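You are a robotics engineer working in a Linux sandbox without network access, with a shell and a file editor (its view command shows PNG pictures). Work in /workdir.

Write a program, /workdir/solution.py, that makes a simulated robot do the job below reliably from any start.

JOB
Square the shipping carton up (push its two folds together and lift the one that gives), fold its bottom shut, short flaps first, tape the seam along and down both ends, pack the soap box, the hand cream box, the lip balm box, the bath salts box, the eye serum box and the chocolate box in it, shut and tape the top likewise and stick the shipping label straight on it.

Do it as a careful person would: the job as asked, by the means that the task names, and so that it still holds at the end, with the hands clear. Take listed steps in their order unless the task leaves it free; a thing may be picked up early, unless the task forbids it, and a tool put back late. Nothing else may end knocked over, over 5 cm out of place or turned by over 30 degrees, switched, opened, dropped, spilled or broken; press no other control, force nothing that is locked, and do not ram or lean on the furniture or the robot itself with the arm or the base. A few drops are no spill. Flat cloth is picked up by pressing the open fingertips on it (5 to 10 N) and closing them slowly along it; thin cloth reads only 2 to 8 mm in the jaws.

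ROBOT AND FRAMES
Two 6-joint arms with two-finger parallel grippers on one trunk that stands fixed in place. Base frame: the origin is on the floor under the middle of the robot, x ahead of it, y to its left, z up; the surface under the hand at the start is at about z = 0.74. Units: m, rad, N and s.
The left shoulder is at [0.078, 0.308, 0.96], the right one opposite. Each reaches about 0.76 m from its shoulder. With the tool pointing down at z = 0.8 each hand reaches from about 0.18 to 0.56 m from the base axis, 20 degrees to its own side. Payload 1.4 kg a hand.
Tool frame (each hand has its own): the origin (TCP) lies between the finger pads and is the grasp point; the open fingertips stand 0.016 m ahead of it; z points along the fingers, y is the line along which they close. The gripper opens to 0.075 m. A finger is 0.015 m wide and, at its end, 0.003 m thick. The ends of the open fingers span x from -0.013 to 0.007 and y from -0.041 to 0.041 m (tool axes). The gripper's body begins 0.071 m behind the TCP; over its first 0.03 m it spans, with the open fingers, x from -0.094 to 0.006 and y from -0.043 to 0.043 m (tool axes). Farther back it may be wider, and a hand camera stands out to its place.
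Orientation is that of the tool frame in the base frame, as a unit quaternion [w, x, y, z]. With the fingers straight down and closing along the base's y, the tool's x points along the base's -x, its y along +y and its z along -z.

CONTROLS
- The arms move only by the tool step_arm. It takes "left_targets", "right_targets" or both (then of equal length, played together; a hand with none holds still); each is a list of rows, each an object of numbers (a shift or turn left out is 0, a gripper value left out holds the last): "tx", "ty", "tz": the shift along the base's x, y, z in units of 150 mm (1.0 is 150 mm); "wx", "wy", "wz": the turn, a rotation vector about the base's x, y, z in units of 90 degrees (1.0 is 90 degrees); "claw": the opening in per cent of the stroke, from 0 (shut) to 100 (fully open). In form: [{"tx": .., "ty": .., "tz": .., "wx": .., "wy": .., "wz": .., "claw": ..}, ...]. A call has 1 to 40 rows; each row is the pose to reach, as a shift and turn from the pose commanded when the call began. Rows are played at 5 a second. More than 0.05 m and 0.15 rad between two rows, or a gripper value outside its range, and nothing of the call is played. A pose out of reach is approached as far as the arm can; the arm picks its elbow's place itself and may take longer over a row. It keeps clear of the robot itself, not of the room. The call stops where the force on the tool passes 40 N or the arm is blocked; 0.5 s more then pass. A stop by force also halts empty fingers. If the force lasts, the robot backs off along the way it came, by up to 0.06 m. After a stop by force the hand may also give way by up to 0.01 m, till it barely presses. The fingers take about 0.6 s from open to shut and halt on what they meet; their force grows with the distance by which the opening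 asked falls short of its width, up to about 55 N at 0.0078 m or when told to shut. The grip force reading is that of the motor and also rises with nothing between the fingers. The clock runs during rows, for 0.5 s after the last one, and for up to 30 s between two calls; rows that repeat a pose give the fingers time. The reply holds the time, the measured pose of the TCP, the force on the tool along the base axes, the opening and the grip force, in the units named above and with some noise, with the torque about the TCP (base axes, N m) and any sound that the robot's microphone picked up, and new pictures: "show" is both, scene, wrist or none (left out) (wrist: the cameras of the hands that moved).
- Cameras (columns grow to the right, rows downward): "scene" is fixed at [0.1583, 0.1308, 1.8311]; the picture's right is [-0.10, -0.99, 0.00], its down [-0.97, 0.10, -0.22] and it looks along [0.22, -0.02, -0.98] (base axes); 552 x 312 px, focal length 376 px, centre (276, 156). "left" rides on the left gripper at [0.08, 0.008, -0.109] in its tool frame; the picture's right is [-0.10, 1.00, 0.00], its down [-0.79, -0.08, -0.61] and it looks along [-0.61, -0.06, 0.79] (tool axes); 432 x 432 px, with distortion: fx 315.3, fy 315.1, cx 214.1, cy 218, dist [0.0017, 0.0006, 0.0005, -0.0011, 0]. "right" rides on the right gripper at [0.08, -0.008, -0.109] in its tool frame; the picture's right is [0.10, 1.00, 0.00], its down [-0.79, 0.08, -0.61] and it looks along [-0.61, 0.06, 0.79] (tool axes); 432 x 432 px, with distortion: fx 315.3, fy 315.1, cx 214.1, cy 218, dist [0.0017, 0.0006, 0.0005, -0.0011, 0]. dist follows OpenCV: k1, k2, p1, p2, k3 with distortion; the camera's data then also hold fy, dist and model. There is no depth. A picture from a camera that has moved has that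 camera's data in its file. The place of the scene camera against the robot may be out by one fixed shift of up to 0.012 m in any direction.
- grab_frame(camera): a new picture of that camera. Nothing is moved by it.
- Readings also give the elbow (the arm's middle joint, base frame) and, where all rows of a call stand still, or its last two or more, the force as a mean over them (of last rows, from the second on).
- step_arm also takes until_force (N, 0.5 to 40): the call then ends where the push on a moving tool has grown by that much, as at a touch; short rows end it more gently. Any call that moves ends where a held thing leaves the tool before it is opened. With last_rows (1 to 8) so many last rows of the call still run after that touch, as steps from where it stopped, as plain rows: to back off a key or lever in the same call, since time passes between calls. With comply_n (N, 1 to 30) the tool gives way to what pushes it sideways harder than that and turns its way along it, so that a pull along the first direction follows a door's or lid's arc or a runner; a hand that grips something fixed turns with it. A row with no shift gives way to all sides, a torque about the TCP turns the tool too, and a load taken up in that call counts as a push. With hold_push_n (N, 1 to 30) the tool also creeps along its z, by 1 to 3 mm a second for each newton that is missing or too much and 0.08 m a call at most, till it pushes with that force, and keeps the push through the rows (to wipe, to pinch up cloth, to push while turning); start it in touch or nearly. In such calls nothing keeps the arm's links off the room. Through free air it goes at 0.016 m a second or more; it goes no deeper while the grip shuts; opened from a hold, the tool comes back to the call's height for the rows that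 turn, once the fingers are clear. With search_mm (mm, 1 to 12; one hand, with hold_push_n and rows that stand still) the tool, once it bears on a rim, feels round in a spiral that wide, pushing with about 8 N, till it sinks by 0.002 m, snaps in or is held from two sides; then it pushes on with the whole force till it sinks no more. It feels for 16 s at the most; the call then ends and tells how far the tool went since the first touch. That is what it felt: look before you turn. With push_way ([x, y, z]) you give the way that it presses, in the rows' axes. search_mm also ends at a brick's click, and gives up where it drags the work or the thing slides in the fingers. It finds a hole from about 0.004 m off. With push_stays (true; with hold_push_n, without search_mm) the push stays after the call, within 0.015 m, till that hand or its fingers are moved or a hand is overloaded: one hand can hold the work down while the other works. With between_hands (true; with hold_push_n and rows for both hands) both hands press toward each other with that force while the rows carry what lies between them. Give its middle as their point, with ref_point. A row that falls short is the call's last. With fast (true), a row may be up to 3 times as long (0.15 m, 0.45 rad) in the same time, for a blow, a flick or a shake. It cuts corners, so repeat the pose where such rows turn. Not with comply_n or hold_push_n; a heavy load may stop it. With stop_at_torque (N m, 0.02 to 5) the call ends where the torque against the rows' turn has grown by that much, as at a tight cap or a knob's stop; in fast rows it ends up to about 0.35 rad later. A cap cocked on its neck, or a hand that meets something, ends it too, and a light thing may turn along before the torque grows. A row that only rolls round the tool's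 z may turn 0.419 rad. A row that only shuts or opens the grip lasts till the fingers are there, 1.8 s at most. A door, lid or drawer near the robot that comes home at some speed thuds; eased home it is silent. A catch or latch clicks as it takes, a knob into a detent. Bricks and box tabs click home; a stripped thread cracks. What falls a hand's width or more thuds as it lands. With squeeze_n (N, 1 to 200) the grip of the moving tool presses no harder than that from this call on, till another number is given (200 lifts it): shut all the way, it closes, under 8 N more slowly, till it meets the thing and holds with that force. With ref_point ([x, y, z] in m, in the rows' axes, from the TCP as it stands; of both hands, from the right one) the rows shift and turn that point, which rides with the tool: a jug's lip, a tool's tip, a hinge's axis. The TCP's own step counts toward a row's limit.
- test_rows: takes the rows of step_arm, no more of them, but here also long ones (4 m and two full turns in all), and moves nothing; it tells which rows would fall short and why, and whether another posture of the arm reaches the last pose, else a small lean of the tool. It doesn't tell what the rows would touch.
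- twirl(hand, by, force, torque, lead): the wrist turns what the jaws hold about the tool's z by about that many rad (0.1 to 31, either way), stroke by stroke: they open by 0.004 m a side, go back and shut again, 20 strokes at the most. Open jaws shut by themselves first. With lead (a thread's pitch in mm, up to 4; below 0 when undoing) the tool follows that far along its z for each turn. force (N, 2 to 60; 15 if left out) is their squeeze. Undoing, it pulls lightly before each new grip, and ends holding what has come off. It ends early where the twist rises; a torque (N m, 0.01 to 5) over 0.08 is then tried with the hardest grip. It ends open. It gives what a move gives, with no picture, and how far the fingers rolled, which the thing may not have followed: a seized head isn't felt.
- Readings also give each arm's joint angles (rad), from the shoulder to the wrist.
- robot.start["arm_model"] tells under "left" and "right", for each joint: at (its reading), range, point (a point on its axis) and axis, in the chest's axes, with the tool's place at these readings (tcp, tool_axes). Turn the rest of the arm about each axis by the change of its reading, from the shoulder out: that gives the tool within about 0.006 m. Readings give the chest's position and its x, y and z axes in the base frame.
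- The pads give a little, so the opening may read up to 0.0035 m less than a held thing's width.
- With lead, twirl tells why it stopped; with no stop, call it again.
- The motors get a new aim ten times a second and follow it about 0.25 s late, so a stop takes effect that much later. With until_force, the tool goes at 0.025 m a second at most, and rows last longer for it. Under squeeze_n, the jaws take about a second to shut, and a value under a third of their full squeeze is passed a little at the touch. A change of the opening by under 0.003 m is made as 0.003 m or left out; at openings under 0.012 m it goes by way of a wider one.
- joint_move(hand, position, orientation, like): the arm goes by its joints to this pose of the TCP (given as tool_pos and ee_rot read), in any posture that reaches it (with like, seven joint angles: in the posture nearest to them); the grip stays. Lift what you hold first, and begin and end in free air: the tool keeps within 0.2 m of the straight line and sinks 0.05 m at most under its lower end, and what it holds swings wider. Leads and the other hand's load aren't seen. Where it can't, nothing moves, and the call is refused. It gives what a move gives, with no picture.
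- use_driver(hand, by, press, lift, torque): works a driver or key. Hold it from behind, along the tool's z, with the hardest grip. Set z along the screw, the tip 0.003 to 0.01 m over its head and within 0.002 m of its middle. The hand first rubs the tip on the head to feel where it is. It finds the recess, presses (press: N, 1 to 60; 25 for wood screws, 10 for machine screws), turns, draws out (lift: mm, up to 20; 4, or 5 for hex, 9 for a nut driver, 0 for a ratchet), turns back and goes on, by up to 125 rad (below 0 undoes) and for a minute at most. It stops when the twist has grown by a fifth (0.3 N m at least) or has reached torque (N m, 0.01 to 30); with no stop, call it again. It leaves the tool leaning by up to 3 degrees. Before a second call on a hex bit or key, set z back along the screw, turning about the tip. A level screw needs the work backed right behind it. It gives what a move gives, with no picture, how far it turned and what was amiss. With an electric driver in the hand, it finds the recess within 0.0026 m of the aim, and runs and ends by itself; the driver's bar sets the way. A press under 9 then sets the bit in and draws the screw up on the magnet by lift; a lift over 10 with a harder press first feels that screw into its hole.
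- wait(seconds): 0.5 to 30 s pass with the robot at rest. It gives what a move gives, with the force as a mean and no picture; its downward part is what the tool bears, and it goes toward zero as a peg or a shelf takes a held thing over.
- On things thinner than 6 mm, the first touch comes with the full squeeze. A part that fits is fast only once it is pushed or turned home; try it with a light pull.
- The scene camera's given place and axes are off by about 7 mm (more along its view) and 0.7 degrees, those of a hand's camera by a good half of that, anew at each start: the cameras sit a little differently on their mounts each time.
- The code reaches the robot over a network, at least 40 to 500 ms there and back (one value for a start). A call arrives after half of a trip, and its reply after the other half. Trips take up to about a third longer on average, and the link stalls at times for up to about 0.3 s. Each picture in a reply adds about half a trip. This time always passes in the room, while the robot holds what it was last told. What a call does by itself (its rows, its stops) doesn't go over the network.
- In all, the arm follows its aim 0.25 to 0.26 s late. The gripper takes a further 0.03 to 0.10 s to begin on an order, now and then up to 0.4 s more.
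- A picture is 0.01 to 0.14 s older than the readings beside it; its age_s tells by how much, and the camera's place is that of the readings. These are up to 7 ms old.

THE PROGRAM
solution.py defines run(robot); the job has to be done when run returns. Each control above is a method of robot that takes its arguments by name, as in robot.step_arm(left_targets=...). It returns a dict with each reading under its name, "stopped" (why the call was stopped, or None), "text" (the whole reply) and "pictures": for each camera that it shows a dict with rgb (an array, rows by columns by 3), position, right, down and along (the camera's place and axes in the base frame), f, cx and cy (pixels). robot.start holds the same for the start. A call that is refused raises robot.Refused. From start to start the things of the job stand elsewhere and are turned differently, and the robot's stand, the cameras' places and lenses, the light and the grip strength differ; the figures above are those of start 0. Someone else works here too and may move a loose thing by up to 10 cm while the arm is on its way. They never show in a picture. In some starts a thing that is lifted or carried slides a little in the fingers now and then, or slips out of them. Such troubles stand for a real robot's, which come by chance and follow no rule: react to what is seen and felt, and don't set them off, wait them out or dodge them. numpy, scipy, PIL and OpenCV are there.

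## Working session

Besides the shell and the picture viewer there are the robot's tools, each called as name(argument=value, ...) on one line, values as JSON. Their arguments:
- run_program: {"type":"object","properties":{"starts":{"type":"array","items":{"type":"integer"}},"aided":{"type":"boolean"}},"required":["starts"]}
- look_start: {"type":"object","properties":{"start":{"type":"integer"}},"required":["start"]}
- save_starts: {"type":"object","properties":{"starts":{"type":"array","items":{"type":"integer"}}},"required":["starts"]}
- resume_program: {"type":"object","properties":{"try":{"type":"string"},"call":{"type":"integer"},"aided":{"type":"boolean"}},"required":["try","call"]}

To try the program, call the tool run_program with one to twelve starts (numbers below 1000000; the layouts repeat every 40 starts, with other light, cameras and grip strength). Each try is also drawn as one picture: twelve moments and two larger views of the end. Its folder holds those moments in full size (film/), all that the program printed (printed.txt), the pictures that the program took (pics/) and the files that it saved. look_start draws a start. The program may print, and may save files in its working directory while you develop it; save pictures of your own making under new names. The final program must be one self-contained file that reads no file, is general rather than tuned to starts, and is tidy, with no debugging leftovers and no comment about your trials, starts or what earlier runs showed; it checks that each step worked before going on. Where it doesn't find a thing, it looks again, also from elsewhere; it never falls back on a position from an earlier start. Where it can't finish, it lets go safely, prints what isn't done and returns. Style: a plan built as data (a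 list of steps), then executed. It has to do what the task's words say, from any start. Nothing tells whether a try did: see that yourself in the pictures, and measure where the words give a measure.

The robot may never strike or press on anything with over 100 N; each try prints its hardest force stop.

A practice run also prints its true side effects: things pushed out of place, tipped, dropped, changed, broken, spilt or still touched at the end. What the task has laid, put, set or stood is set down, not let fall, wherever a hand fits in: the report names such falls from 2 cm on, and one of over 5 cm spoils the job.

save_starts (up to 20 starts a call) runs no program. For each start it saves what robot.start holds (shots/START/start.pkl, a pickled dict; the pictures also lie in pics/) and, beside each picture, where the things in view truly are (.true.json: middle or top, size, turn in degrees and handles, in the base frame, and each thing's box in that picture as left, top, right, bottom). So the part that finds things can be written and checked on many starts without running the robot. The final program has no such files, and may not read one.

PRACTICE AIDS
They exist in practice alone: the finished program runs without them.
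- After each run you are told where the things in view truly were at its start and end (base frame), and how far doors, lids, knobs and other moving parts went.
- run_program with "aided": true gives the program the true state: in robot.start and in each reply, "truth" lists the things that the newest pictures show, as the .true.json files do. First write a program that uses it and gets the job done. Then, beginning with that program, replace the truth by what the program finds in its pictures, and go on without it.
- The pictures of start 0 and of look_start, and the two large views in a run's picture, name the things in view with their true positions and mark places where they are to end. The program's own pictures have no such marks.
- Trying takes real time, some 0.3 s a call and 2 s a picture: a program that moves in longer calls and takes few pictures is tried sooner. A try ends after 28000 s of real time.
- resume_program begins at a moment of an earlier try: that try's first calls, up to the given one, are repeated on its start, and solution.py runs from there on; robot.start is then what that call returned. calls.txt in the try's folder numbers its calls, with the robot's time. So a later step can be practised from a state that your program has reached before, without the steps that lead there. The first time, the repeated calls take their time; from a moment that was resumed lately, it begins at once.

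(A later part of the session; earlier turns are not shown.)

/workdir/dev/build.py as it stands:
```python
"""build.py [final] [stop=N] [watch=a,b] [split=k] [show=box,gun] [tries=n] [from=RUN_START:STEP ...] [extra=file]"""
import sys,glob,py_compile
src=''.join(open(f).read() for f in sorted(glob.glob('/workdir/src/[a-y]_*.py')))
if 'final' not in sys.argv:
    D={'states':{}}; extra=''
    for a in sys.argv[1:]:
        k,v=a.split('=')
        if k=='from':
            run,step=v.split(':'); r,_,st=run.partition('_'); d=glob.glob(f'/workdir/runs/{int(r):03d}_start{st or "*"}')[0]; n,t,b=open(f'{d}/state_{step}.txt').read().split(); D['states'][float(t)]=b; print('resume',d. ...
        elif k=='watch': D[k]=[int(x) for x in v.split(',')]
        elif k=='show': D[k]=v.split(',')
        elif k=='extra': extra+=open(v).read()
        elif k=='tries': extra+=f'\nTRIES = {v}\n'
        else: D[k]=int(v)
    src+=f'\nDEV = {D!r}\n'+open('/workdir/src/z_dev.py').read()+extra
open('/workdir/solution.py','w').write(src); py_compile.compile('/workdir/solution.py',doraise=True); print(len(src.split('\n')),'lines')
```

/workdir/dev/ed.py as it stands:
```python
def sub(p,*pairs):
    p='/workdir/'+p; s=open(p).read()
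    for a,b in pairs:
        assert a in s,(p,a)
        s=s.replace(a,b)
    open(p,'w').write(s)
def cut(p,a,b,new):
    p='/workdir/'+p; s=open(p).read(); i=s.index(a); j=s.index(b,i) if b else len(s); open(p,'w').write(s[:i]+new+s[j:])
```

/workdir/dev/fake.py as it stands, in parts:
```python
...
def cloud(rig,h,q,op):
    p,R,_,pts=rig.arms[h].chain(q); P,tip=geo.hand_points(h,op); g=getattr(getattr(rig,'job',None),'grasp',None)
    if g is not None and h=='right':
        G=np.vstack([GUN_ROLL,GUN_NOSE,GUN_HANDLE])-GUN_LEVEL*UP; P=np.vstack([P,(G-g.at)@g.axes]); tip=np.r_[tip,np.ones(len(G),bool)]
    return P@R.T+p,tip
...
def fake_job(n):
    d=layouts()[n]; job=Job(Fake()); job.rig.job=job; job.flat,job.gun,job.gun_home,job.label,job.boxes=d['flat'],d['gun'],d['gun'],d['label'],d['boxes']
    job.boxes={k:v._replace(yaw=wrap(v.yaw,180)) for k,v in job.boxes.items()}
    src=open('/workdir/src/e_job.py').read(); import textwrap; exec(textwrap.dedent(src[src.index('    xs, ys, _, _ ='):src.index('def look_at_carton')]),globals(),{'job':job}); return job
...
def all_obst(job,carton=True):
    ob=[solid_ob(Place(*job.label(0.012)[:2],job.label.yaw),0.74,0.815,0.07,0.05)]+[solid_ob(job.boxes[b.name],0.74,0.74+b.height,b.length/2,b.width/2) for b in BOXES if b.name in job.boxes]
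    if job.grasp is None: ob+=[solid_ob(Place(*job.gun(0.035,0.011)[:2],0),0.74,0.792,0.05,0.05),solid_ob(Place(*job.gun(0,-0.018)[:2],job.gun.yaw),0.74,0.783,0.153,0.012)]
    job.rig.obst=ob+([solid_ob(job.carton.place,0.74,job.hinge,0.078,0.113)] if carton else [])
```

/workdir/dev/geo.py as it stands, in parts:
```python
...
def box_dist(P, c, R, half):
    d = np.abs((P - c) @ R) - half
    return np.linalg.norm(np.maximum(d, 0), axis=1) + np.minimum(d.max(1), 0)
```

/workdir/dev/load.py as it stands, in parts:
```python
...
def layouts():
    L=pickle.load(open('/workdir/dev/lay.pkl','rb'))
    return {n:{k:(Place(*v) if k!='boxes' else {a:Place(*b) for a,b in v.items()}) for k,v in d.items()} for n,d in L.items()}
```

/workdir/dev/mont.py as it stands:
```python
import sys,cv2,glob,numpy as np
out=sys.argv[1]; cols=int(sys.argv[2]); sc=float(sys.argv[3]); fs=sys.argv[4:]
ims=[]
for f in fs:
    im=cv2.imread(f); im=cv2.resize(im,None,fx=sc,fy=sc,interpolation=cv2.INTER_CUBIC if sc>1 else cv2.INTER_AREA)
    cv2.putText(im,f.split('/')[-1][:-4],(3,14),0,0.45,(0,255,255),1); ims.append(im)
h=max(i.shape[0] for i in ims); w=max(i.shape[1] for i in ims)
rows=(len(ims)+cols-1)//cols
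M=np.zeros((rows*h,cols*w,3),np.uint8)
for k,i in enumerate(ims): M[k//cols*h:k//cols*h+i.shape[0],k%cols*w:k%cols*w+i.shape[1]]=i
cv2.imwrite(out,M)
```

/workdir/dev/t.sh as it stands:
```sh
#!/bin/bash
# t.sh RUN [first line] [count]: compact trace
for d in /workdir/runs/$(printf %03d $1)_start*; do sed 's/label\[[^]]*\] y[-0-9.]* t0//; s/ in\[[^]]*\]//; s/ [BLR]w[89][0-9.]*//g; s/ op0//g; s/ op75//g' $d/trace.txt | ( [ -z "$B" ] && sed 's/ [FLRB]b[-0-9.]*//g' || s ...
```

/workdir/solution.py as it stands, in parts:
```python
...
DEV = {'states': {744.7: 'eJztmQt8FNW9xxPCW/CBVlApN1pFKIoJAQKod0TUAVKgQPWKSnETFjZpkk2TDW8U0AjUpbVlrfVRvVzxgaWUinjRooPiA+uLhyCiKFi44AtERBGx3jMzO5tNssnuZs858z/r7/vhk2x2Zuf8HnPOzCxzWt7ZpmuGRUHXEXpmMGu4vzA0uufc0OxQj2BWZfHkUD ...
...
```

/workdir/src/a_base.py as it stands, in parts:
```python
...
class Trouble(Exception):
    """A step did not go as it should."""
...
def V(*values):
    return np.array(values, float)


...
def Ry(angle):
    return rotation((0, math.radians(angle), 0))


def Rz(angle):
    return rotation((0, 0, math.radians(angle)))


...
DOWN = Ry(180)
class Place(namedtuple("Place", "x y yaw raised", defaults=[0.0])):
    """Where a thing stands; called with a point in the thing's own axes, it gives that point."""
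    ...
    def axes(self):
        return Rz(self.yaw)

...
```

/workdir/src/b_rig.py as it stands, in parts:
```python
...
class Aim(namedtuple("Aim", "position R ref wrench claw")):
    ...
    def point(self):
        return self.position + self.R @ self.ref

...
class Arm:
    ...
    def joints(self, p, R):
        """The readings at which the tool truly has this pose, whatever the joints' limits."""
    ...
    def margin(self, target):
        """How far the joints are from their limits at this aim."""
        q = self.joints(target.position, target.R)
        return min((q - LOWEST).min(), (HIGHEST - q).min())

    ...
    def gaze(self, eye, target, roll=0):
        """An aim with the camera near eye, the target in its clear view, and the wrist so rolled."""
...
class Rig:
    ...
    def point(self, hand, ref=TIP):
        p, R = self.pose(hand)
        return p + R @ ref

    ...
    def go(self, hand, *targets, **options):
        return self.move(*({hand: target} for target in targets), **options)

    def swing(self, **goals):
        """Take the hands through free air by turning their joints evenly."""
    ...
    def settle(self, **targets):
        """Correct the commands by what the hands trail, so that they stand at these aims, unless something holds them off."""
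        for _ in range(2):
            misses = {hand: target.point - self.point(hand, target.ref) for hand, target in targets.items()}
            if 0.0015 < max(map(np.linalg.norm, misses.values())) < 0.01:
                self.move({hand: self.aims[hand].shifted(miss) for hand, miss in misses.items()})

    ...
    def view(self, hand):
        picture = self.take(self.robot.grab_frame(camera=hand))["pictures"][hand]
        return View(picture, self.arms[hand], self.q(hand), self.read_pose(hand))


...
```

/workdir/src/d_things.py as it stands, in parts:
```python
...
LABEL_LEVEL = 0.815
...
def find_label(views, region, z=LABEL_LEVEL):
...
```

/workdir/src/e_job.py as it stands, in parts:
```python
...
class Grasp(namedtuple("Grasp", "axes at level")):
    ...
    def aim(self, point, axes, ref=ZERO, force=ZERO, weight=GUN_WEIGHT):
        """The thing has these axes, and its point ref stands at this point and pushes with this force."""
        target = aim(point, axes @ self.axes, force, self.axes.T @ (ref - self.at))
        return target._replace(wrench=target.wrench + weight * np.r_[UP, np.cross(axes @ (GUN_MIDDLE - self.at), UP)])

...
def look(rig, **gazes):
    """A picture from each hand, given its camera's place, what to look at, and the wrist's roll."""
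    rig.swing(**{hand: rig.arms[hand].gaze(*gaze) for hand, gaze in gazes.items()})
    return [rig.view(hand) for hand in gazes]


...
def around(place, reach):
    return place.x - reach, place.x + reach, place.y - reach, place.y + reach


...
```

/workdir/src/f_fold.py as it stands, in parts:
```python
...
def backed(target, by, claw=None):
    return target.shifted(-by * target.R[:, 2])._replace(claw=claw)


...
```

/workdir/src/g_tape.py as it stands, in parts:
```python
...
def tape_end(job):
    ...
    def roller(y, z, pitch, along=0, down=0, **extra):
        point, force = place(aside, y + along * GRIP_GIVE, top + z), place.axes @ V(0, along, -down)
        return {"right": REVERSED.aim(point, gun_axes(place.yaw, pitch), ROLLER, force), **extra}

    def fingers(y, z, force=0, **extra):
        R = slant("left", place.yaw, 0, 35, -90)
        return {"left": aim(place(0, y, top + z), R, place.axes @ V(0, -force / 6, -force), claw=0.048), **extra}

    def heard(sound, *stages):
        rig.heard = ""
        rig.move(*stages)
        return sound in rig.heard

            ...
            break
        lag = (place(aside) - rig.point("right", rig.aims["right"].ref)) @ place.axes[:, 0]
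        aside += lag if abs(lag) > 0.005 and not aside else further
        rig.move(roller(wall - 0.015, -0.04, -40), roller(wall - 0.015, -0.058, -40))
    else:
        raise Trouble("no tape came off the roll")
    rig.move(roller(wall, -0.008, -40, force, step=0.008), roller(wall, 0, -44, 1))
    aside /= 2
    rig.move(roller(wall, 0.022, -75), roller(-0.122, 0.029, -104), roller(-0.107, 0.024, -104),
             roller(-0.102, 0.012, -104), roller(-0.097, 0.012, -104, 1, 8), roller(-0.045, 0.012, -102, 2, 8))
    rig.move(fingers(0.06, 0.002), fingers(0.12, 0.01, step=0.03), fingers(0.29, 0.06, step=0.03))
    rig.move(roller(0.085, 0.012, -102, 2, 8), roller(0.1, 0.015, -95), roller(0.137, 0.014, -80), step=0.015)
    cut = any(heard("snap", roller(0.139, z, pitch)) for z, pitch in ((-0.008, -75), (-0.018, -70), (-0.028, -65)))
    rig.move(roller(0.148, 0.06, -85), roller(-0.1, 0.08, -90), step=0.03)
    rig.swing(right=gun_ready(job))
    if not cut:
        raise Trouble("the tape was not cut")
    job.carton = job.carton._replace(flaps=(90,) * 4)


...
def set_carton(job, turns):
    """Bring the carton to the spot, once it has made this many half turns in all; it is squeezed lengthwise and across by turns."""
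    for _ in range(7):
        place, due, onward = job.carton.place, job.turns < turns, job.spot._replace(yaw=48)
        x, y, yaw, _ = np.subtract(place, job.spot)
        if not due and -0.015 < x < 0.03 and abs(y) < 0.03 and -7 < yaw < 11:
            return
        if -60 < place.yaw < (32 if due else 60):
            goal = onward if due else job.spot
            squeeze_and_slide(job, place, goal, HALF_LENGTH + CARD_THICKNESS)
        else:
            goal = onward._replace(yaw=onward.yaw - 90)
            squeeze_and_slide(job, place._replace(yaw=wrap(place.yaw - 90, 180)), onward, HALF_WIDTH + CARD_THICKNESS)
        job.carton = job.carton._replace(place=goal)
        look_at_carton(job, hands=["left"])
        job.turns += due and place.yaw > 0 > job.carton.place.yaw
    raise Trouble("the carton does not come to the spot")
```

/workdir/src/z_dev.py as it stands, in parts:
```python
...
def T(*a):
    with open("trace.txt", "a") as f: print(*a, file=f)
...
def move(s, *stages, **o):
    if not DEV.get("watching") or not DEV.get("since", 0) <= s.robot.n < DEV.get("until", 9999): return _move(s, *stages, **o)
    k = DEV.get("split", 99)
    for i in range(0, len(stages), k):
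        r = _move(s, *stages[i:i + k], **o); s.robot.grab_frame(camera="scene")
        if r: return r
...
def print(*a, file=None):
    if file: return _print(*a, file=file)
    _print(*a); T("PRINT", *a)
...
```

```bash
cd /workdir
python3 - <<'E'
exec(open('dev/ed.py').read())
sub('src/g_tape.py',
('''    rig.move(roller(wall, 0.022, -75), roller(-0.122, 0.029, -104), roller(-0.107, 0.024, -104),
             roller(-0.102, 0.012, -104), roller(-0.097, 0.012, -104, 1, 8), roller(-0.045, 0.012, -102, 2, 8))
    rig.move(fingers(0.06, 0.002), fingers(0.12, 0.01, step=0.03), fingers(0.29, 0.06, step=0.03))
    rig.move(roller(0.085, 0.012, -102, 2, 8), roller(0.1, 0.015, -95), roller(0.137, 0.014, -80), step=0.015)
''','''    rig.move(roller(wall, 0.024, -75), roller(-0.122, 0.033, -104), roller(-0.093, 0.028, -104, hold=1),
             roller(-0.09, 0.012, -104), roller(-0.088, 0.012, -104, 1, 8), roller(-0.045, 0.012, -102, 2, 8))
    if rig.point("right", rig.aims["right"].ref)[2] < top:
        rig.move(roller(wall - 0.03, -0.02, -90), step=0.03)
        raise Trouble("the roller did not get over the edge")
    rig.move(fingers(0.06, 0.002), fingers(0.12, 0.01, step=0.03), fingers(0.29, 0.06, step=0.03))
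    if not heard("rip", roller(0.085, 0.012, -102, 2, 8, step=0.015), roller(0.1, 0.015, -95), roller(0.137, 0.014, -80, step=0.015)):
        raise Trouble("no tape was laid along the seam")
'''),
('''    for _ in range(7):
        place, due''','''    for count in range(7):
        place, due'''),
('if -60 < place.yaw < (32','if -58 - 2 * count < place.yaw < (32'))
E
cat dev/fake.py dev/geo.py dev/load.py; cat dev/dtop.py
```

```text
"""ideal robot for dry runs: reports lean given away and clearances"""
exec(open('/workdir/dev/load.py').read()); import geo
from scipy.spatial import cKDTree
class Fake:
    class Refused(Exception): pass
    def __init__(s):
        s.start={'t':0,'text':''}; s.t=0
        for h in HANDS: s.set(s.start,h,HOME); s.start[h+'_opening']=0.075
    def set(s,d,h,q):
        p,R=Arm(h).pose(q); x,y,z,w=Rotation.from_matrix(R).as_quat(); d.update({h+'_tool_pos':p,h+'_ee_rot':[w,x,y,z],h+'_joint angles':np.insert(q,2,0),h+'_contact_force':[0,0,0]})
    def wait(s,seconds): s.t+=seconds; return {'text':''}
LOG=[]
def cloud(rig,h,q,op):
    p,R,_,pts=rig.arms[h].chain(q); P,tip=geo.hand_points(h,op); g=getattr(getattr(rig,'job',None),'grasp',None)
    if g is not None and h=='right':
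        G=np.vstack([GUN_ROLL,GUN_NOSE,GUN_HANDLE])-GUN_LEVEL*UP; P=np.vstack([P,(G-g.at)@g.axes]); tip=np.r_[tip,np.ones(len(G),bool)]
    return P@R.T+p,tip
def fplay(s,paths,**o):
    W={}; rec={}
    for h in HANDS:
        op=s.opening(h); W[h]=[]
        if h not in paths: W[h]=[cloud(s,h,s.q(h),op)[0]]*len(next(iter(paths.values()))); continue
        give=miss=jump=0; ql=s.q(h)
        for t in paths[h]:
            q=s.arms[h].solve(t)[0]; p,R=s.arms[h].pose(q); op=op if t.claw is None else max(t.claw,getattr(s,'held',{}).get(h,0)); jump=max(jump,np.abs(q-ql).max()); ql=q
            give=max(give,np.degrees(np.linalg.norm(rotation_vector(R@t.R.T)))); miss=max(miss,np.linalg.norm(p+R@t.ref-t.point)); P,tip=cloud(s,h,q,op); W[h].append(P)
        s.robot.set(s.reading,h,q); s.reading[h+'_opening']=op; s.aims[h]=t._replace(claw=None)
        ob=[(V(0,0,0.24),np.eye(3),V(2,2,0.5)),(V(0,0,0.5),np.eye(3),V(0.18,0.45,0.39))]+getattr(s,'obst',[])
        D=np.array([np.min([geo.box_dist(w,*b) for b in ob],0) for w in W[h]]); rec[h]=(give,miss*1000,D[:,tip].min()*1000,D[:,~tip].min()*1000,jump)
    hh=min(cKDTree(a).query(c)[0].min() for a,c in list(zip(W['left'],W['right']))[::2]); s.robot.t+=0.2*len(W['left'])+0.7
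    s.heard='rip snap'; LOG.append((rec,hh*1000,len(W['left'])))
Rig.play=fplay
def report(full=False):
    if full:
        for rec,hh,n in LOG: print(f'  {n:3d} rows',' '.join(f"{h[0]}: give {r[0]:2.0f} miss {r[1]:2.0f} tip {r[2]:3.0f} body {r[3]:3.0f} dq {r[4]:.2f} |" for h,r in rec.items()),f'hands {hh:.0f}')
    s=' '.join(f"{h[0]} give {max([r[h][0] for r,_,_ in LOG if h in r]+[0]):2.0f} miss {max([r[h][1] for r,_,_ in LOG if h in r]+[0]):2.0f} body {min([r[h][3] for r,_,_ in LOG if h in r]+[999]):3.0f} |" for h in HANDS)+f" hands {min(x[1] for x in LOG):.0f}"; LOG.clear(); return s
def fake_job(n):
    d=layouts()[n]; job=Job(Fake()); job.rig.job=job; job.flat,job.gun,job.gun_home,job.label,job.boxes=d['flat'],d['gun'],d['gun'],d['label'],d['boxes']
    job.boxes={k:v._replace(yaw=wrap(v.yaw,180)) for k,v in job.boxes.items()}
    src=open('/workdir/src/e_job.py').read(); import textwrap; exec(textwrap.dedent(src[src.index('    xs, ys, _, _ ='):src.index('def look_at_carton')]),globals(),{'job':job}); return job
def solid_ob(place,z0,z1,hx,hy): return (place(z=(z0+z1)/2),place.axes,V(hx,hy,(z1-z0)/2))
def all_obst(job,carton=True):
    ob=[solid_ob(Place(*job.label(0.012)[:2],job.label.yaw),0.74,0.815,0.07,0.05)]+[solid_ob(job.boxes[b.name],0.74,0.74+b.height,b.length/2,b.width/2) for b in BOXES if b.name in job.boxes]
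    if job.grasp is None: ob+=[solid_ob(Place(*job.gun(0.035,0.011)[:2],0),0.74,0.792,0.05,0.05),solid_ob(Place(*job.gun(0,-0.018)[:2],job.gun.yaw),0.74,0.783,0.153,0.012)]
    job.rig.obst=ob+([solid_ob(job.carton.place,0.74,job.hinge,0.078,0.113)] if carton else [])
import numpy as np
def hand_points(h, op):
    P = []; tip = []
    for z in np.linspace(0.016, -0.071, 12):
        d = 0.016 - z; t = 0.003 + d * 0.27
        for x in np.linspace(0.007, -0.008 - d, 2 + int(d / 0.015)):
            for y in (op / 2, op / 2 + t):
                for s in (1, -1): P.append((x, s * y, z)); tip.append(d < 0.02)
    for z in np.linspace(-0.071, -0.10, 3):
        for x in np.linspace(-0.094, 0.006, 6):
            for y in np.linspace(-0.043, 0.043, 5): P.append((x, y, z)); tip.append(False)
    for z in np.linspace(-0.10, -0.2, 6):
        for a in np.linspace(0, 6.28, 10): P.append((-0.044 + 0.036 * np.cos(a), 0.036 * np.sin(a), z)); tip.append(False)
    for x in np.linspace(0.0, 0.10, 7):
        for y in (-0.02, 0.02):
            for z in (-0.105, -0.135): P.append((x, y, z)); tip.append(False)
    return np.array(P), np.array(tip)
def box_dist(P, c, R, half):
    d = np.abs((P - c) @ R) - half
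    return np.linalg.norm(np.maximum(d, 0), axis=1) + np.minimum(d.max(1), 0)
import sys,pickle,glob,time,json,os
sys.path.insert(0,'/workdir/dev')
for _f in sorted(glob.glob('/workdir/src/[a-y]_*.py')): exec(compile(open(_f).read(),_f,'exec'))
np.set_printoptions(suppress=True,linewidth=200)
def overlay(view,rgb,solids,col=(255,0,255)):
    im=rgb.copy()
    for sh in solids:
        px=view.project(sh); S=outline(px,im.shape[:2],4)
        for u in between(px,S): cv2.circle(im,(int(round(u[0])),int(round(u[1]))),0,col,-1)
    return im
def sheet(ims,cols,path='/tmp/m.png',sc=1):
    ims=[cv2.resize(i,None,fx=sc,fy=sc,interpolation=cv2.INTER_AREA if sc<1 else cv2.INTER_CUBIC) for i in ims]; ims+=[ims[0]*0]*(-len(ims)%cols)
    cv2.imwrite(path,np.vstack([np.hstack(ims[i:i+cols]) for i in range(0,len(ims),cols)])[...,::-1])
def layouts():
    L=pickle.load(open('/workdir/dev/lay.pkl','rb'))
    return {n:{k:(Place(*v) if k!='boxes' else {a:Place(*b) for a,b in v.items()}) for k,v in d.items()} for n,d in L.items()}
exec(open('/workdir/dev/fake.py').read())
Rig.settle=lambda s,**k:None
holds_gun=lambda rig:True
look_at_gun=lambda job:None
def look_at_carton(job,flaps=None,hands=HANDS): pass
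for n in map(int,sys.argv[1].split(',')):
    job=fake_job(n); job.boxes={}; job.hinge=HINGE_TOP_UP; job.carton=Carton(job.spot._replace(yaw=10),0,(-66,-66,0,0)); job.gun=parking_place(job)
    for f in (fold_short_flaps,fold_long_flaps,take_gun,tape_end,turn_carton,park_gun,restore_gun):
        all_obst(job,False)
        if f in (take_gun,restore_gun): job.rig.obst=job.rig.obst[:1]
        try: f(job)
        except Trouble as e: pass
        tip=min(r[h][2] for r,_,_ in LOG for h in r)
        print(n,f.__name__,report(f.__name__ in sys.argv),f"tip {tip:.0f}")
```

```bash
cd /workdir; cat > /tmp/l.py <<'E'
exec(open('/workdir/dev/fake.py').read())
L=layouts()
import json
for f in glob.glob('/workdir/shots/13/pics/*.true.json'):
    for t in (lambda d: d if isinstance(d,list) else d.get('things',d))(json.load(open(f))):
        if 'feeder' in str(t): print(t)
for n in range(40):
    job=fake_job(n); rig=job.rig; lab=job.label; arm=rig.arms['right']; all_obst(job,False)
    ob=[(V(0,0,0.24),np.eye(3),V(2,2,0.5)),(V(0,0,0.5),np.eye(3),V(0.18,0.45,0.39))]+rig.obst[-2:]
    s=f"{n:2d} {lab.x:.2f} {lab.y:.2f} {lab.yaw:3.0f} gun {job.gun.x:.2f} {job.gun.y:.2f} |"
    for roll in (90,-90):
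        for tilt in (20,30,40,50,60):
            R=lab.axes@Ry(tilt-90)@Rz(roll)@DOWN
            a=aim(lab(-0.039,0,0.818),R); m=min(arm.margin(a),arm.margin(backed(a,0.035)))
            q=arm.joints(a.position,a.R); P,tip=cloud(rig,'right',q,0.03); d=min(geo.box_dist(P,*b).min() for b in ob)
            s+=f" {m*57:3.0f}/{d*1000:3.0f}"
        s+=" |"
    print(s)
E
python3 /tmp/l.py
```

```text
 0 0.45 -0.37   6 gun 0.44 -0.21 | -26/ 11  -1/ 23   8/ 56  12/ 66  12/ 69 |   5/ 20  13/ 31  20/ 61  29/ 66  39/ 69 |
 1 0.31 -0.42  -7 gun 0.41 -0.25 | -141/-52 -72/-38 -13/-29  -3/-11   6/ -1 |  -3/-39  -1/-35   4/-30  10/-12  17/ -4 |
 2 0.42 -0.46  -6 gun 0.47 -0.31 | -23/ -5   0/  8   9/ 45  10/ 61  11/ 69 |   8/  2  14/ 17  21/ 48  30/ 66  41/ 69 |
 3 0.41 -0.47  -6 gun 0.52 -0.27 | -26/-21  -2/  5   6/ 34   8/ 66   8/ 69 |   8/  2  13/ 13  20/ 43  29/ 66  39/ 69 |
 4 0.36 -0.36   2 gun 0.39 -0.18 | -162/-42 -55/-17  -9/  1   1/ 23  11/ 39 | -21/-39  -5/-15   3/  1  10/ 26  19/ 42 |
 5 0.47 -0.38   0 gun 0.51 -0.21 | -20/ 36   3/ 47  12/ 63  20/ 66  20/ 69 |  -0/ 36  12/ 47  20/ 64  30/ 66  41/ 69 |
 6 0.53 -0.37   1 gun 0.54 -0.21 |  -0/ 36  18/ 49  22/ 64  21/ 66  21/ 69 |  10/ 61  24/ 62  32/ 64  43/ 66  45/ 69 |
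 7 0.47 -0.48   0 gun 0.51 -0.31 |   2/ 35   7/ 46   4/ 64   3/ 66   4/ 69 |  22/ 59  29/ 62  36/ 64  45/ 66  55/ 69 |
 8 0.41 -0.32   1 gun 0.48 -0.11 | -71/-25 -11/  3  -1/ 32  10/ 64  22/ 69 | -45/-23  -7/  4   2/ 33  13/ 65  24/ 69 |
 9 0.53 -0.42   3 gun 0.48 -0.22 |   5/ 61  15/ 62  13/ 64  12/ 66  11/ 69 |  20/ 61  32/ 62  40/ 64  50/ 66  54/ 69 |
10 0.01 -0.53 -49 gun 0.15 -0.35 | -28/-83 -24/-67 -38/-55 -53/-46 -59/-37 | -16/-51 -13/-49  -8/-37  -2/-24   6/-18 |
11 0.45 -0.49   0 gun 0.49 -0.32 |   4/ 12   2/ 23  -1/ 55  -2/ 66  -2/ 69 |  26/ 58  30/ 62  36/ 64  45/ 66  54/ 69 |
12 0.56 -0.32  14 gun 0.54 -0.12 |   7/ 61  16/ 62  14/ 64  13/ 66  13/ 69 |  20/ 61  34/ 62  42/ 64  51/ 66  52/ 69 |
13 0.47 -0.41   0 gun 0.51 -0.25 | -15/ 36   5/ 47  13/ 64  15/ 66  15/ 69 |   7/ 36  17/ 47  24/ 64  34/ 66  45/ 69 |
14 0.35 -0.35   0 gun 0.48 -0.17 | -155/-45 -79/-21 -10/  1  -0/ 20  10/ 37 | -35/-45  -8/-21  -0/  1   7/ 20  16/ 37 |
15 0.38 -0.52   6 gun 0.44 -0.37 | -27/ 14 -30/ 15 -29/ 33 -27/ 44 -23/ 57 |  19/  3  30/ 11  40/ 25  49/ 50  55/ 69 |
16 0.39 -0.41  -3 gun 0.38 -0.22 | -78/-31 -13/ -5  -3/ 18   8/ 48  14/ 69 |  -6/-27   3/ -6  10/ 15  19/ 44  28/ 69 |
17 0.49 -0.52  -1 gun 0.48 -0.35 |  10/ 56   4/ 62   1/ 64  -0/ 66  -0/ 69 |  31/ 61  40/ 62  47/ 64  56/ 66  63/ 69 |
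18 0.41 -0.37  -3 gun 0.47 -0.21 | -67/-20 -10/  5  -0/ 35  11/ 66  23/ 69 | -24/-24  -2/  4   6/ 33  16/ 65  27/ 69 |
19 0.37 -0.41   0 gun 0.41 -0.25 | -82/-38 -14/-15  -4/  9   6/ 34   8/ 56 |   2/-24   5/ -4  11/  9  19/ 34  27/ 56 |
20 0.31 -0.48  -1 gun 0.42 -0.28 | -48/-37 -40/-31 -33/-23 -26/-11 -20/  6 |  17/-39  21/-21  24/-10  28/  8  34/ 24 |
21 0.47 -0.46   0 gun 0.53 -0.28 |  -2/ 36  10/ 47   7/ 64   6/ 66   6/ 69 |  18/ 48  26/ 61  33/ 64  42/ 66  52/ 69 |
22 0.43 -0.36 -11 gun 0.46 -0.18 | -37/  5  -4/ 16   5/ 50  16/ 66  27/ 69 | -43/-13  -5/  5   4/ 42  15/ 66  27/ 69 |
23 0.47 -0.51   0 gun 0.53 -0.35 |   8/ 37   3/ 49  -0/ 64  -2/ 66  -1/ 69 |  30/ 61  36/ 62  43/ 64  51/ 66  62/ 69 |
24 0.35 -0.37   0 gun 0.39 -0.20 | -161/-45 -55/-20  -9/  1   1/ 21  11/ 38 | -18/-38  -4/-20   3/  1  11/ 21  19/ 38 |
25 0.37 -0.41   0 gun 0.39 -0.25 | -82/-38 -14/-15  -4/  9   6/ 34   8/ 56 |   2/-24   5/ -4  11/  9  19/ 34  27/ 56 |
26 0.32 -0.32   1 gun 0.40 -0.17 | -131/-52 -92/-35 -14/-17  -5/ -8   5/  8 | -159/-52 -44/-34 -10/-16  -1/ -7   8/  9 |
27 0.38 -0.47   4 gun 0.48 -0.29 | -11/-22 -15/ -8 -16/ 15 -14/ 42 -12/ 63 |  22/  9  26/ 17  31/ 31  37/ 55  43/ 69 |
28 0.34 -0.31   0 gun 0.38 -0.14 | -157/-45 -69/-25 -10/ -2  -0/ 14  10/ 31 | -127/-45 -42/-25  -9/ -2   1/ 14  10/ 31 |
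29 0.43 -0.37   3 gun 0.52 -0.19 | -41/ -1  -5/ 11   4/ 47  15/ 66  18/ 69 |  -4/  3   7/ 15  14/ 50  24/ 66  34/ 69 |
30 0.39 -0.43   0 gun 0.43 -0.26 | -39/-31  -7/ -5   1/ 16   2/ 46   4/ 69 |   7/ -5  11/  2  17/ 26  25/ 50  33/ 69 |
31 0.43 -0.46 -12 gun 0.55 -0.26 | -27/ 10   0/ 21   9/ 54  20/ 66  20/ 69 |  -3/ -5   9/  7  17/ 45  27/ 66  38/ 69 |
32 0.46 -0.32   0 gun 0.54 -0.12 | -26/ 27   1/ 38   9/ 64  20/ 66  32/ 69 | -19/ 27   3/ 38  11/ 64  22/ 66  34/ 69 |
33 0.34 -0.42  -1 gun 0.47 -0.24 | -82/-45 -14/-25  -6/-10  -3/  8   1/ 22 |   4/-32   6/-14  11/ -2  17/  8  24/ 22 |
34 0.39 -0.53  14 gun 0.39 -0.35 | -47/ 39 -45/ 40 -42/ 44 -38/ 51 -34/ 62 |  18/ 24  28/ 25  38/ 33  49/ 53  51/ 69 |
35 0.35 -0.36 -11 gun 0.34 -0.18 | -130/-38 -37/-15  -8/  1   2/ 21  11/ 36 | -135/-45 -28/-25  -7/ -4   2/  6  12/ 20 |
36 0.25 -0.31  -6 gun 0.45 -0.16 |   0/-77  -8/-64  -9/-51  -5/-41   0/-29 |  -6/-78 -11/-66 -10/-53  -6/-41  -1/-35 |
37 0.30 -0.41   2 gun 0.39 -0.36 | -50/-59 -55/-48 -33/-32 -19/-22 -10/ -7 |   7/-47   8/-40  10/-30  14/-21  20/ -6 |
38 0.44 -0.32  -6 gun 0.50 -0.17 | -27/ 11  -1/ 22   7/ 55  18/ 66  30/ 69 | -40/  2  -4/ 15   5/ 50  16/ 66  28/ 69 |
39 0.42 -0.46   0 gun 0.48 -0.32 | -11/-14   2/  5   2/ 39   1/ 66   2/ 69 |  16/ 18  20/ 31  26/ 57  34/ 66  44/ 69 |
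```

```bash
cd /workdir; cat > /tmp/x.py <<'E'
DEV["show"] = ["label"]
def _x(job):
    rig = job.rig; lab = job.label
    views = []
    for back, aside, h in ((0.13, 0.03, 0.26), (0.06, -0.06, 0.24)):
        t = lab(z=LABEL_LEVEL); views += look(rig, right=(t + V(-back, aside, h), t))
    fit = find_label(views, around(lab, 0.15)); lab = job.label = Place(*fit.x)
    R = lab.axes @ Ry(50 - 90) @ Rz(-90) @ DOWN
    def at(x, z, claw=None): return aim(lab(x, 0, LABEL_LEVEL + z), R, claw=claw)
    rig.swing(right=at(-0.09, 0.06, 0.04), left=rig.arms["left"].gaze(V(0.36, -0.03, 0.99), lab(-0.02, 0, 0.84), 0))
    rig.go("right", at(-0.068, 0.002)); rig.settle(right=at(-0.068, 0.002))
    rig.view("right")
    rig.go("right", at(-0.04, 0.002), step=0.005); rig.view("left"); rig.view("right")
    rig.move({"right": at(-0.039, 0.007, 0.02), "hold": 2}, {"right": at(-0.038, 0.009, 0), "hold": 4}); rig.view("left"); rig.view("right")
    rig.go("right", at(-0.034, 0.04), step=0.005); rig.view("left")
    rig.go("right", at(-0.03, 0.11), step=0.007); rig.view("left"); rig.view("right")
    for t in SPY.truth:
        if "label" in t["name"]: T(t)
DEV["before"] = _x
E
python3 dev/build.py from=88:33 stop=0 tries=1 extra=/tmp/x.py
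```

```text
resume 088_start13 call 369
1767 lines
```

resume_program(try="088_start13", call=369, aided=true)

```text
start 13: the program ran to its end; ended at 908 s after 20 calls; force stops 0; side effects: order label is still touched; picture: runs/090_start13/film.png
truly, at the start (base frame, m): shipping carton middle [0.485, 0.11, 0.742], turned -90.0 degrees; soap box middle [0.39, 0.31, 0.754], turned -86.0 degrees; shipping carton inside top [0.443, 0.11, 0.818], turned -90.0 degrees; hand cream box middle [0.39, 0.405, 0.755], turned -95.0 degrees; lip balm box middle [0.512, 0.31, 0.752], turned -93.0 degrees; bath salts box middle [0.512, 0.405, 0.756], turned -84.0 degrees; eye serum box middle [0.634, 0.31, 0.756], turned -88.0 degrees; chocolate box middle [0.634, 0.405, 0.751], turned -94.0 degrees; shipping label middle [0.47, -0.41, 0.815], turned -90.0 degrees; shipping carton back bottom flap middle [0.399, -0.04, 0.751], turned to 0.0 degrees (shut 90.0, open 0.0); shipping carton front bottom flap middle [0.399, 0.11, 0.742], turned to 0.0 degrees (shut 90.0, open 0.0); shipping carton left bottom flap middle [0.403, 0.145, 0.748], turned to 0.0 degrees (shut 90.0, open 0.0); shipping carton back wall middle [0.485, -0.04, 0.751], turned to 178.0 degrees (shut 90.0, open 0.0); shipping carton left wall middle [0.485, 0.145, 0.748], turned to 2.0 degrees (shut 90.0, open 0.0); shipping carton back top flap middle [0.571, -0.04, 0.751], turned to 0.0 degrees (shut 90.0, open 0.0); shipping carton front top flap middle [0.571, 0.11, 0.742], turned to 0.0 degrees (shut 90.0, open 0.0)
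truly, at the end (base frame, m): shipping label middle [0.463, -0.409, 0.882], turned -89.0 degrees; label feeder middle [0.496, -0.41, 0.777], turned -90.0 degrees; shipping carton right wall middle [0.443, -0.042, 0.79], turned to 90.0 degrees (shut 90.0, open 0.0); blue tape gun middle [0.504, -0.253, 0.769], turned 5.0 degrees; shipping carton back top flap middle [0.386, 0.062, 0.838], turned to 90.1 degrees (shut 90.0, open 0.0); shipping carton front top flap middle [0.463, 0.074, 0.838], turned to 90.3 degrees (shut 90.0, open 0.0); shipping carton back wall middle [0.349, 0.056, 0.79], turned to 90.0 degrees (shut 90.0, open 0.0); tester mirror middle [0.628, -0.675, 0.806], turned -90.0 degrees; mirror rest middle [0.625, -0.675, 0.751], turned -90.0 degrees; plum tester lipstick middle [0.58, -0.78, 0.775], turned -72.0 degrees
truly, parts that move: shipping carton back bottom flap turns from 90 (shut) to 0 (open) degrees: 0 at the start, 0 to 0 on the way, 0 at the end; shipping carton front bottom flap turns from 90 (shut) to 0 (open) degrees: 0 at the start, 0 to 90 on the way, 90 at the end; shipping carton left bottom flap turns from 90 (shut) to 0 (open) degrees: 0 at the start, 0 to 0 on the way, 0 at the end; shipping carton back wall turns from 90 (shut) to 0 (open) degrees: 178 at the start, 90 to 178 on the way, 90 at the end; shipping carton left wall turns from 90 (shut) to 0 (open) degrees: 2 at the start, 2 to 90 on the way, 90 at the end; shipping carton back top flap turns from 90 (shut) to 0 (open) degrees: 0 at the start, 0 to 90.3 on the way, 90.1 at the end; shipping carton front top flap turns from 90 (shut) to 0 (open) degrees: 0 at the start, 0 to 90.3 on the way, 90.3 at the end; shipping carton right wall turns from 90 (shut) to 0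 (open) degrees: 90 at the start, 90 to 90 on the way, 90 at the end
ok 389 908
```

```bash
cd /workdir; dev/t.sh 90 | cut -c1-250 | sed 's/C\[[^]]*\] y[-0-9]* t90//; s/[BFLR]t[0-9.]* *//g'; python3 dev/mont.py /tmp/m.png 4 0.85 $(ls runs/090_start13/pics/*t.png | tail -8)
```

```text
[370] t=888 | r [ 0.433 -0.387  0.978] e[-0  2  0] r1 F[-4  2 -3] 
[371] right t=888   feeder[0.496, -0.41, 0.777] y-90.0 t0 
[372] t=890 | r [ 0.48  -0.417  0.939] e[12 -2 -2] r3 F[-6  2 -2] 
[373] right t=890   feeder[0.496, -0.41, 0.777] y-90.0 t0 
[374] t=895 | r [ 0.378 -0.414  0.873] e[-1 -1 -2] r0 F[ 2 -1 -0] op40 | l [ 0.397 -0.159  0.982] e[-1  1  1] r1 F[ 2 -2  1] 
[375] t=897 | r [ 0.4   -0.415  0.82 ] e[-0 -2  3] r1 F[-1  0  1] op40 
[376] t=897 | r [ 0.401 -0.412  0.816] e[-0 -1  1] r0 F[ 0 -0  1] op40 
[377] t=898 | r [ 0.4   -0.412  0.815] e[-0 -1 -0] r0 F[-0  0  0] op40 
[378] right t=898   feeder[0.496, -0.41, 0.777] y-90.0 t0 
[379] t=900 | r [ 0.428 -0.413  0.818] e[-1 -1  1] r0 F[2 0 1] op40 
[380] left t=900   feeder[0.496, -0.41, 0.777] y-90.0 t0 
[381] right t=900   feeder[0.496, -0.41, 0.777] y-90.0 t0 
[382] t=903 | r [ 0.435 -0.414  0.834] e[ 5 -2 10] r2 F[-1 -0  1] 
[383] left t=903  label[0.48, -0.412, 0.83] y-89.0 t1 feeder[0.496, -0.41, 0.777] y-90.0 t0 
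[384] right t=903  label[0.48, -0.412, 0.83] y-89.0 t1 feeder[0.496, -0.41, 0.777] y-90.0 t0 
[385] t=905 | r [ 0.434 -0.412  0.851] e[-1 -0 -4] r1 F[-0  0 -1] 
[386] left t=905  label[0.477, -0.409, 0.838] y-89.0 t21 feeder[0.496, -0.41, 0.777] y-90.0 t0 
[387] t=908 | r [ 0.439 -0.412  0.921] e[-0 -1 -4] r0 F[-0 -1 -2] 
[388] left t=908  label[0.463, -0.409, 0.882] y-89.0 t59 feeder[0.496, -0.41, 0.777] y-90.0 t0 
[389] right t=908  label[0.463, -0.409, 0.882] y-89.0 t59 feeder[0.496, -0.41, 0.777] y-90.0 t0 
{'name': 'shipping label', 'centre': [0.463, -0.409, 0.882], 'size': [0.076, 0.114, 0.0], 'yaw': -89.0, 'tilt': 59, 'foot_top_z': [0.834, 0.93]}
{'name': 'label feeder', 'centre': [0.496, -0.41, 0.777], 'size': [0.12, 0.118, 0.075], 'yaw': -90.0, 'tilt': 0, 'foot_top_z': [0.74, 0.815]}
PRINT ok 389 908
```

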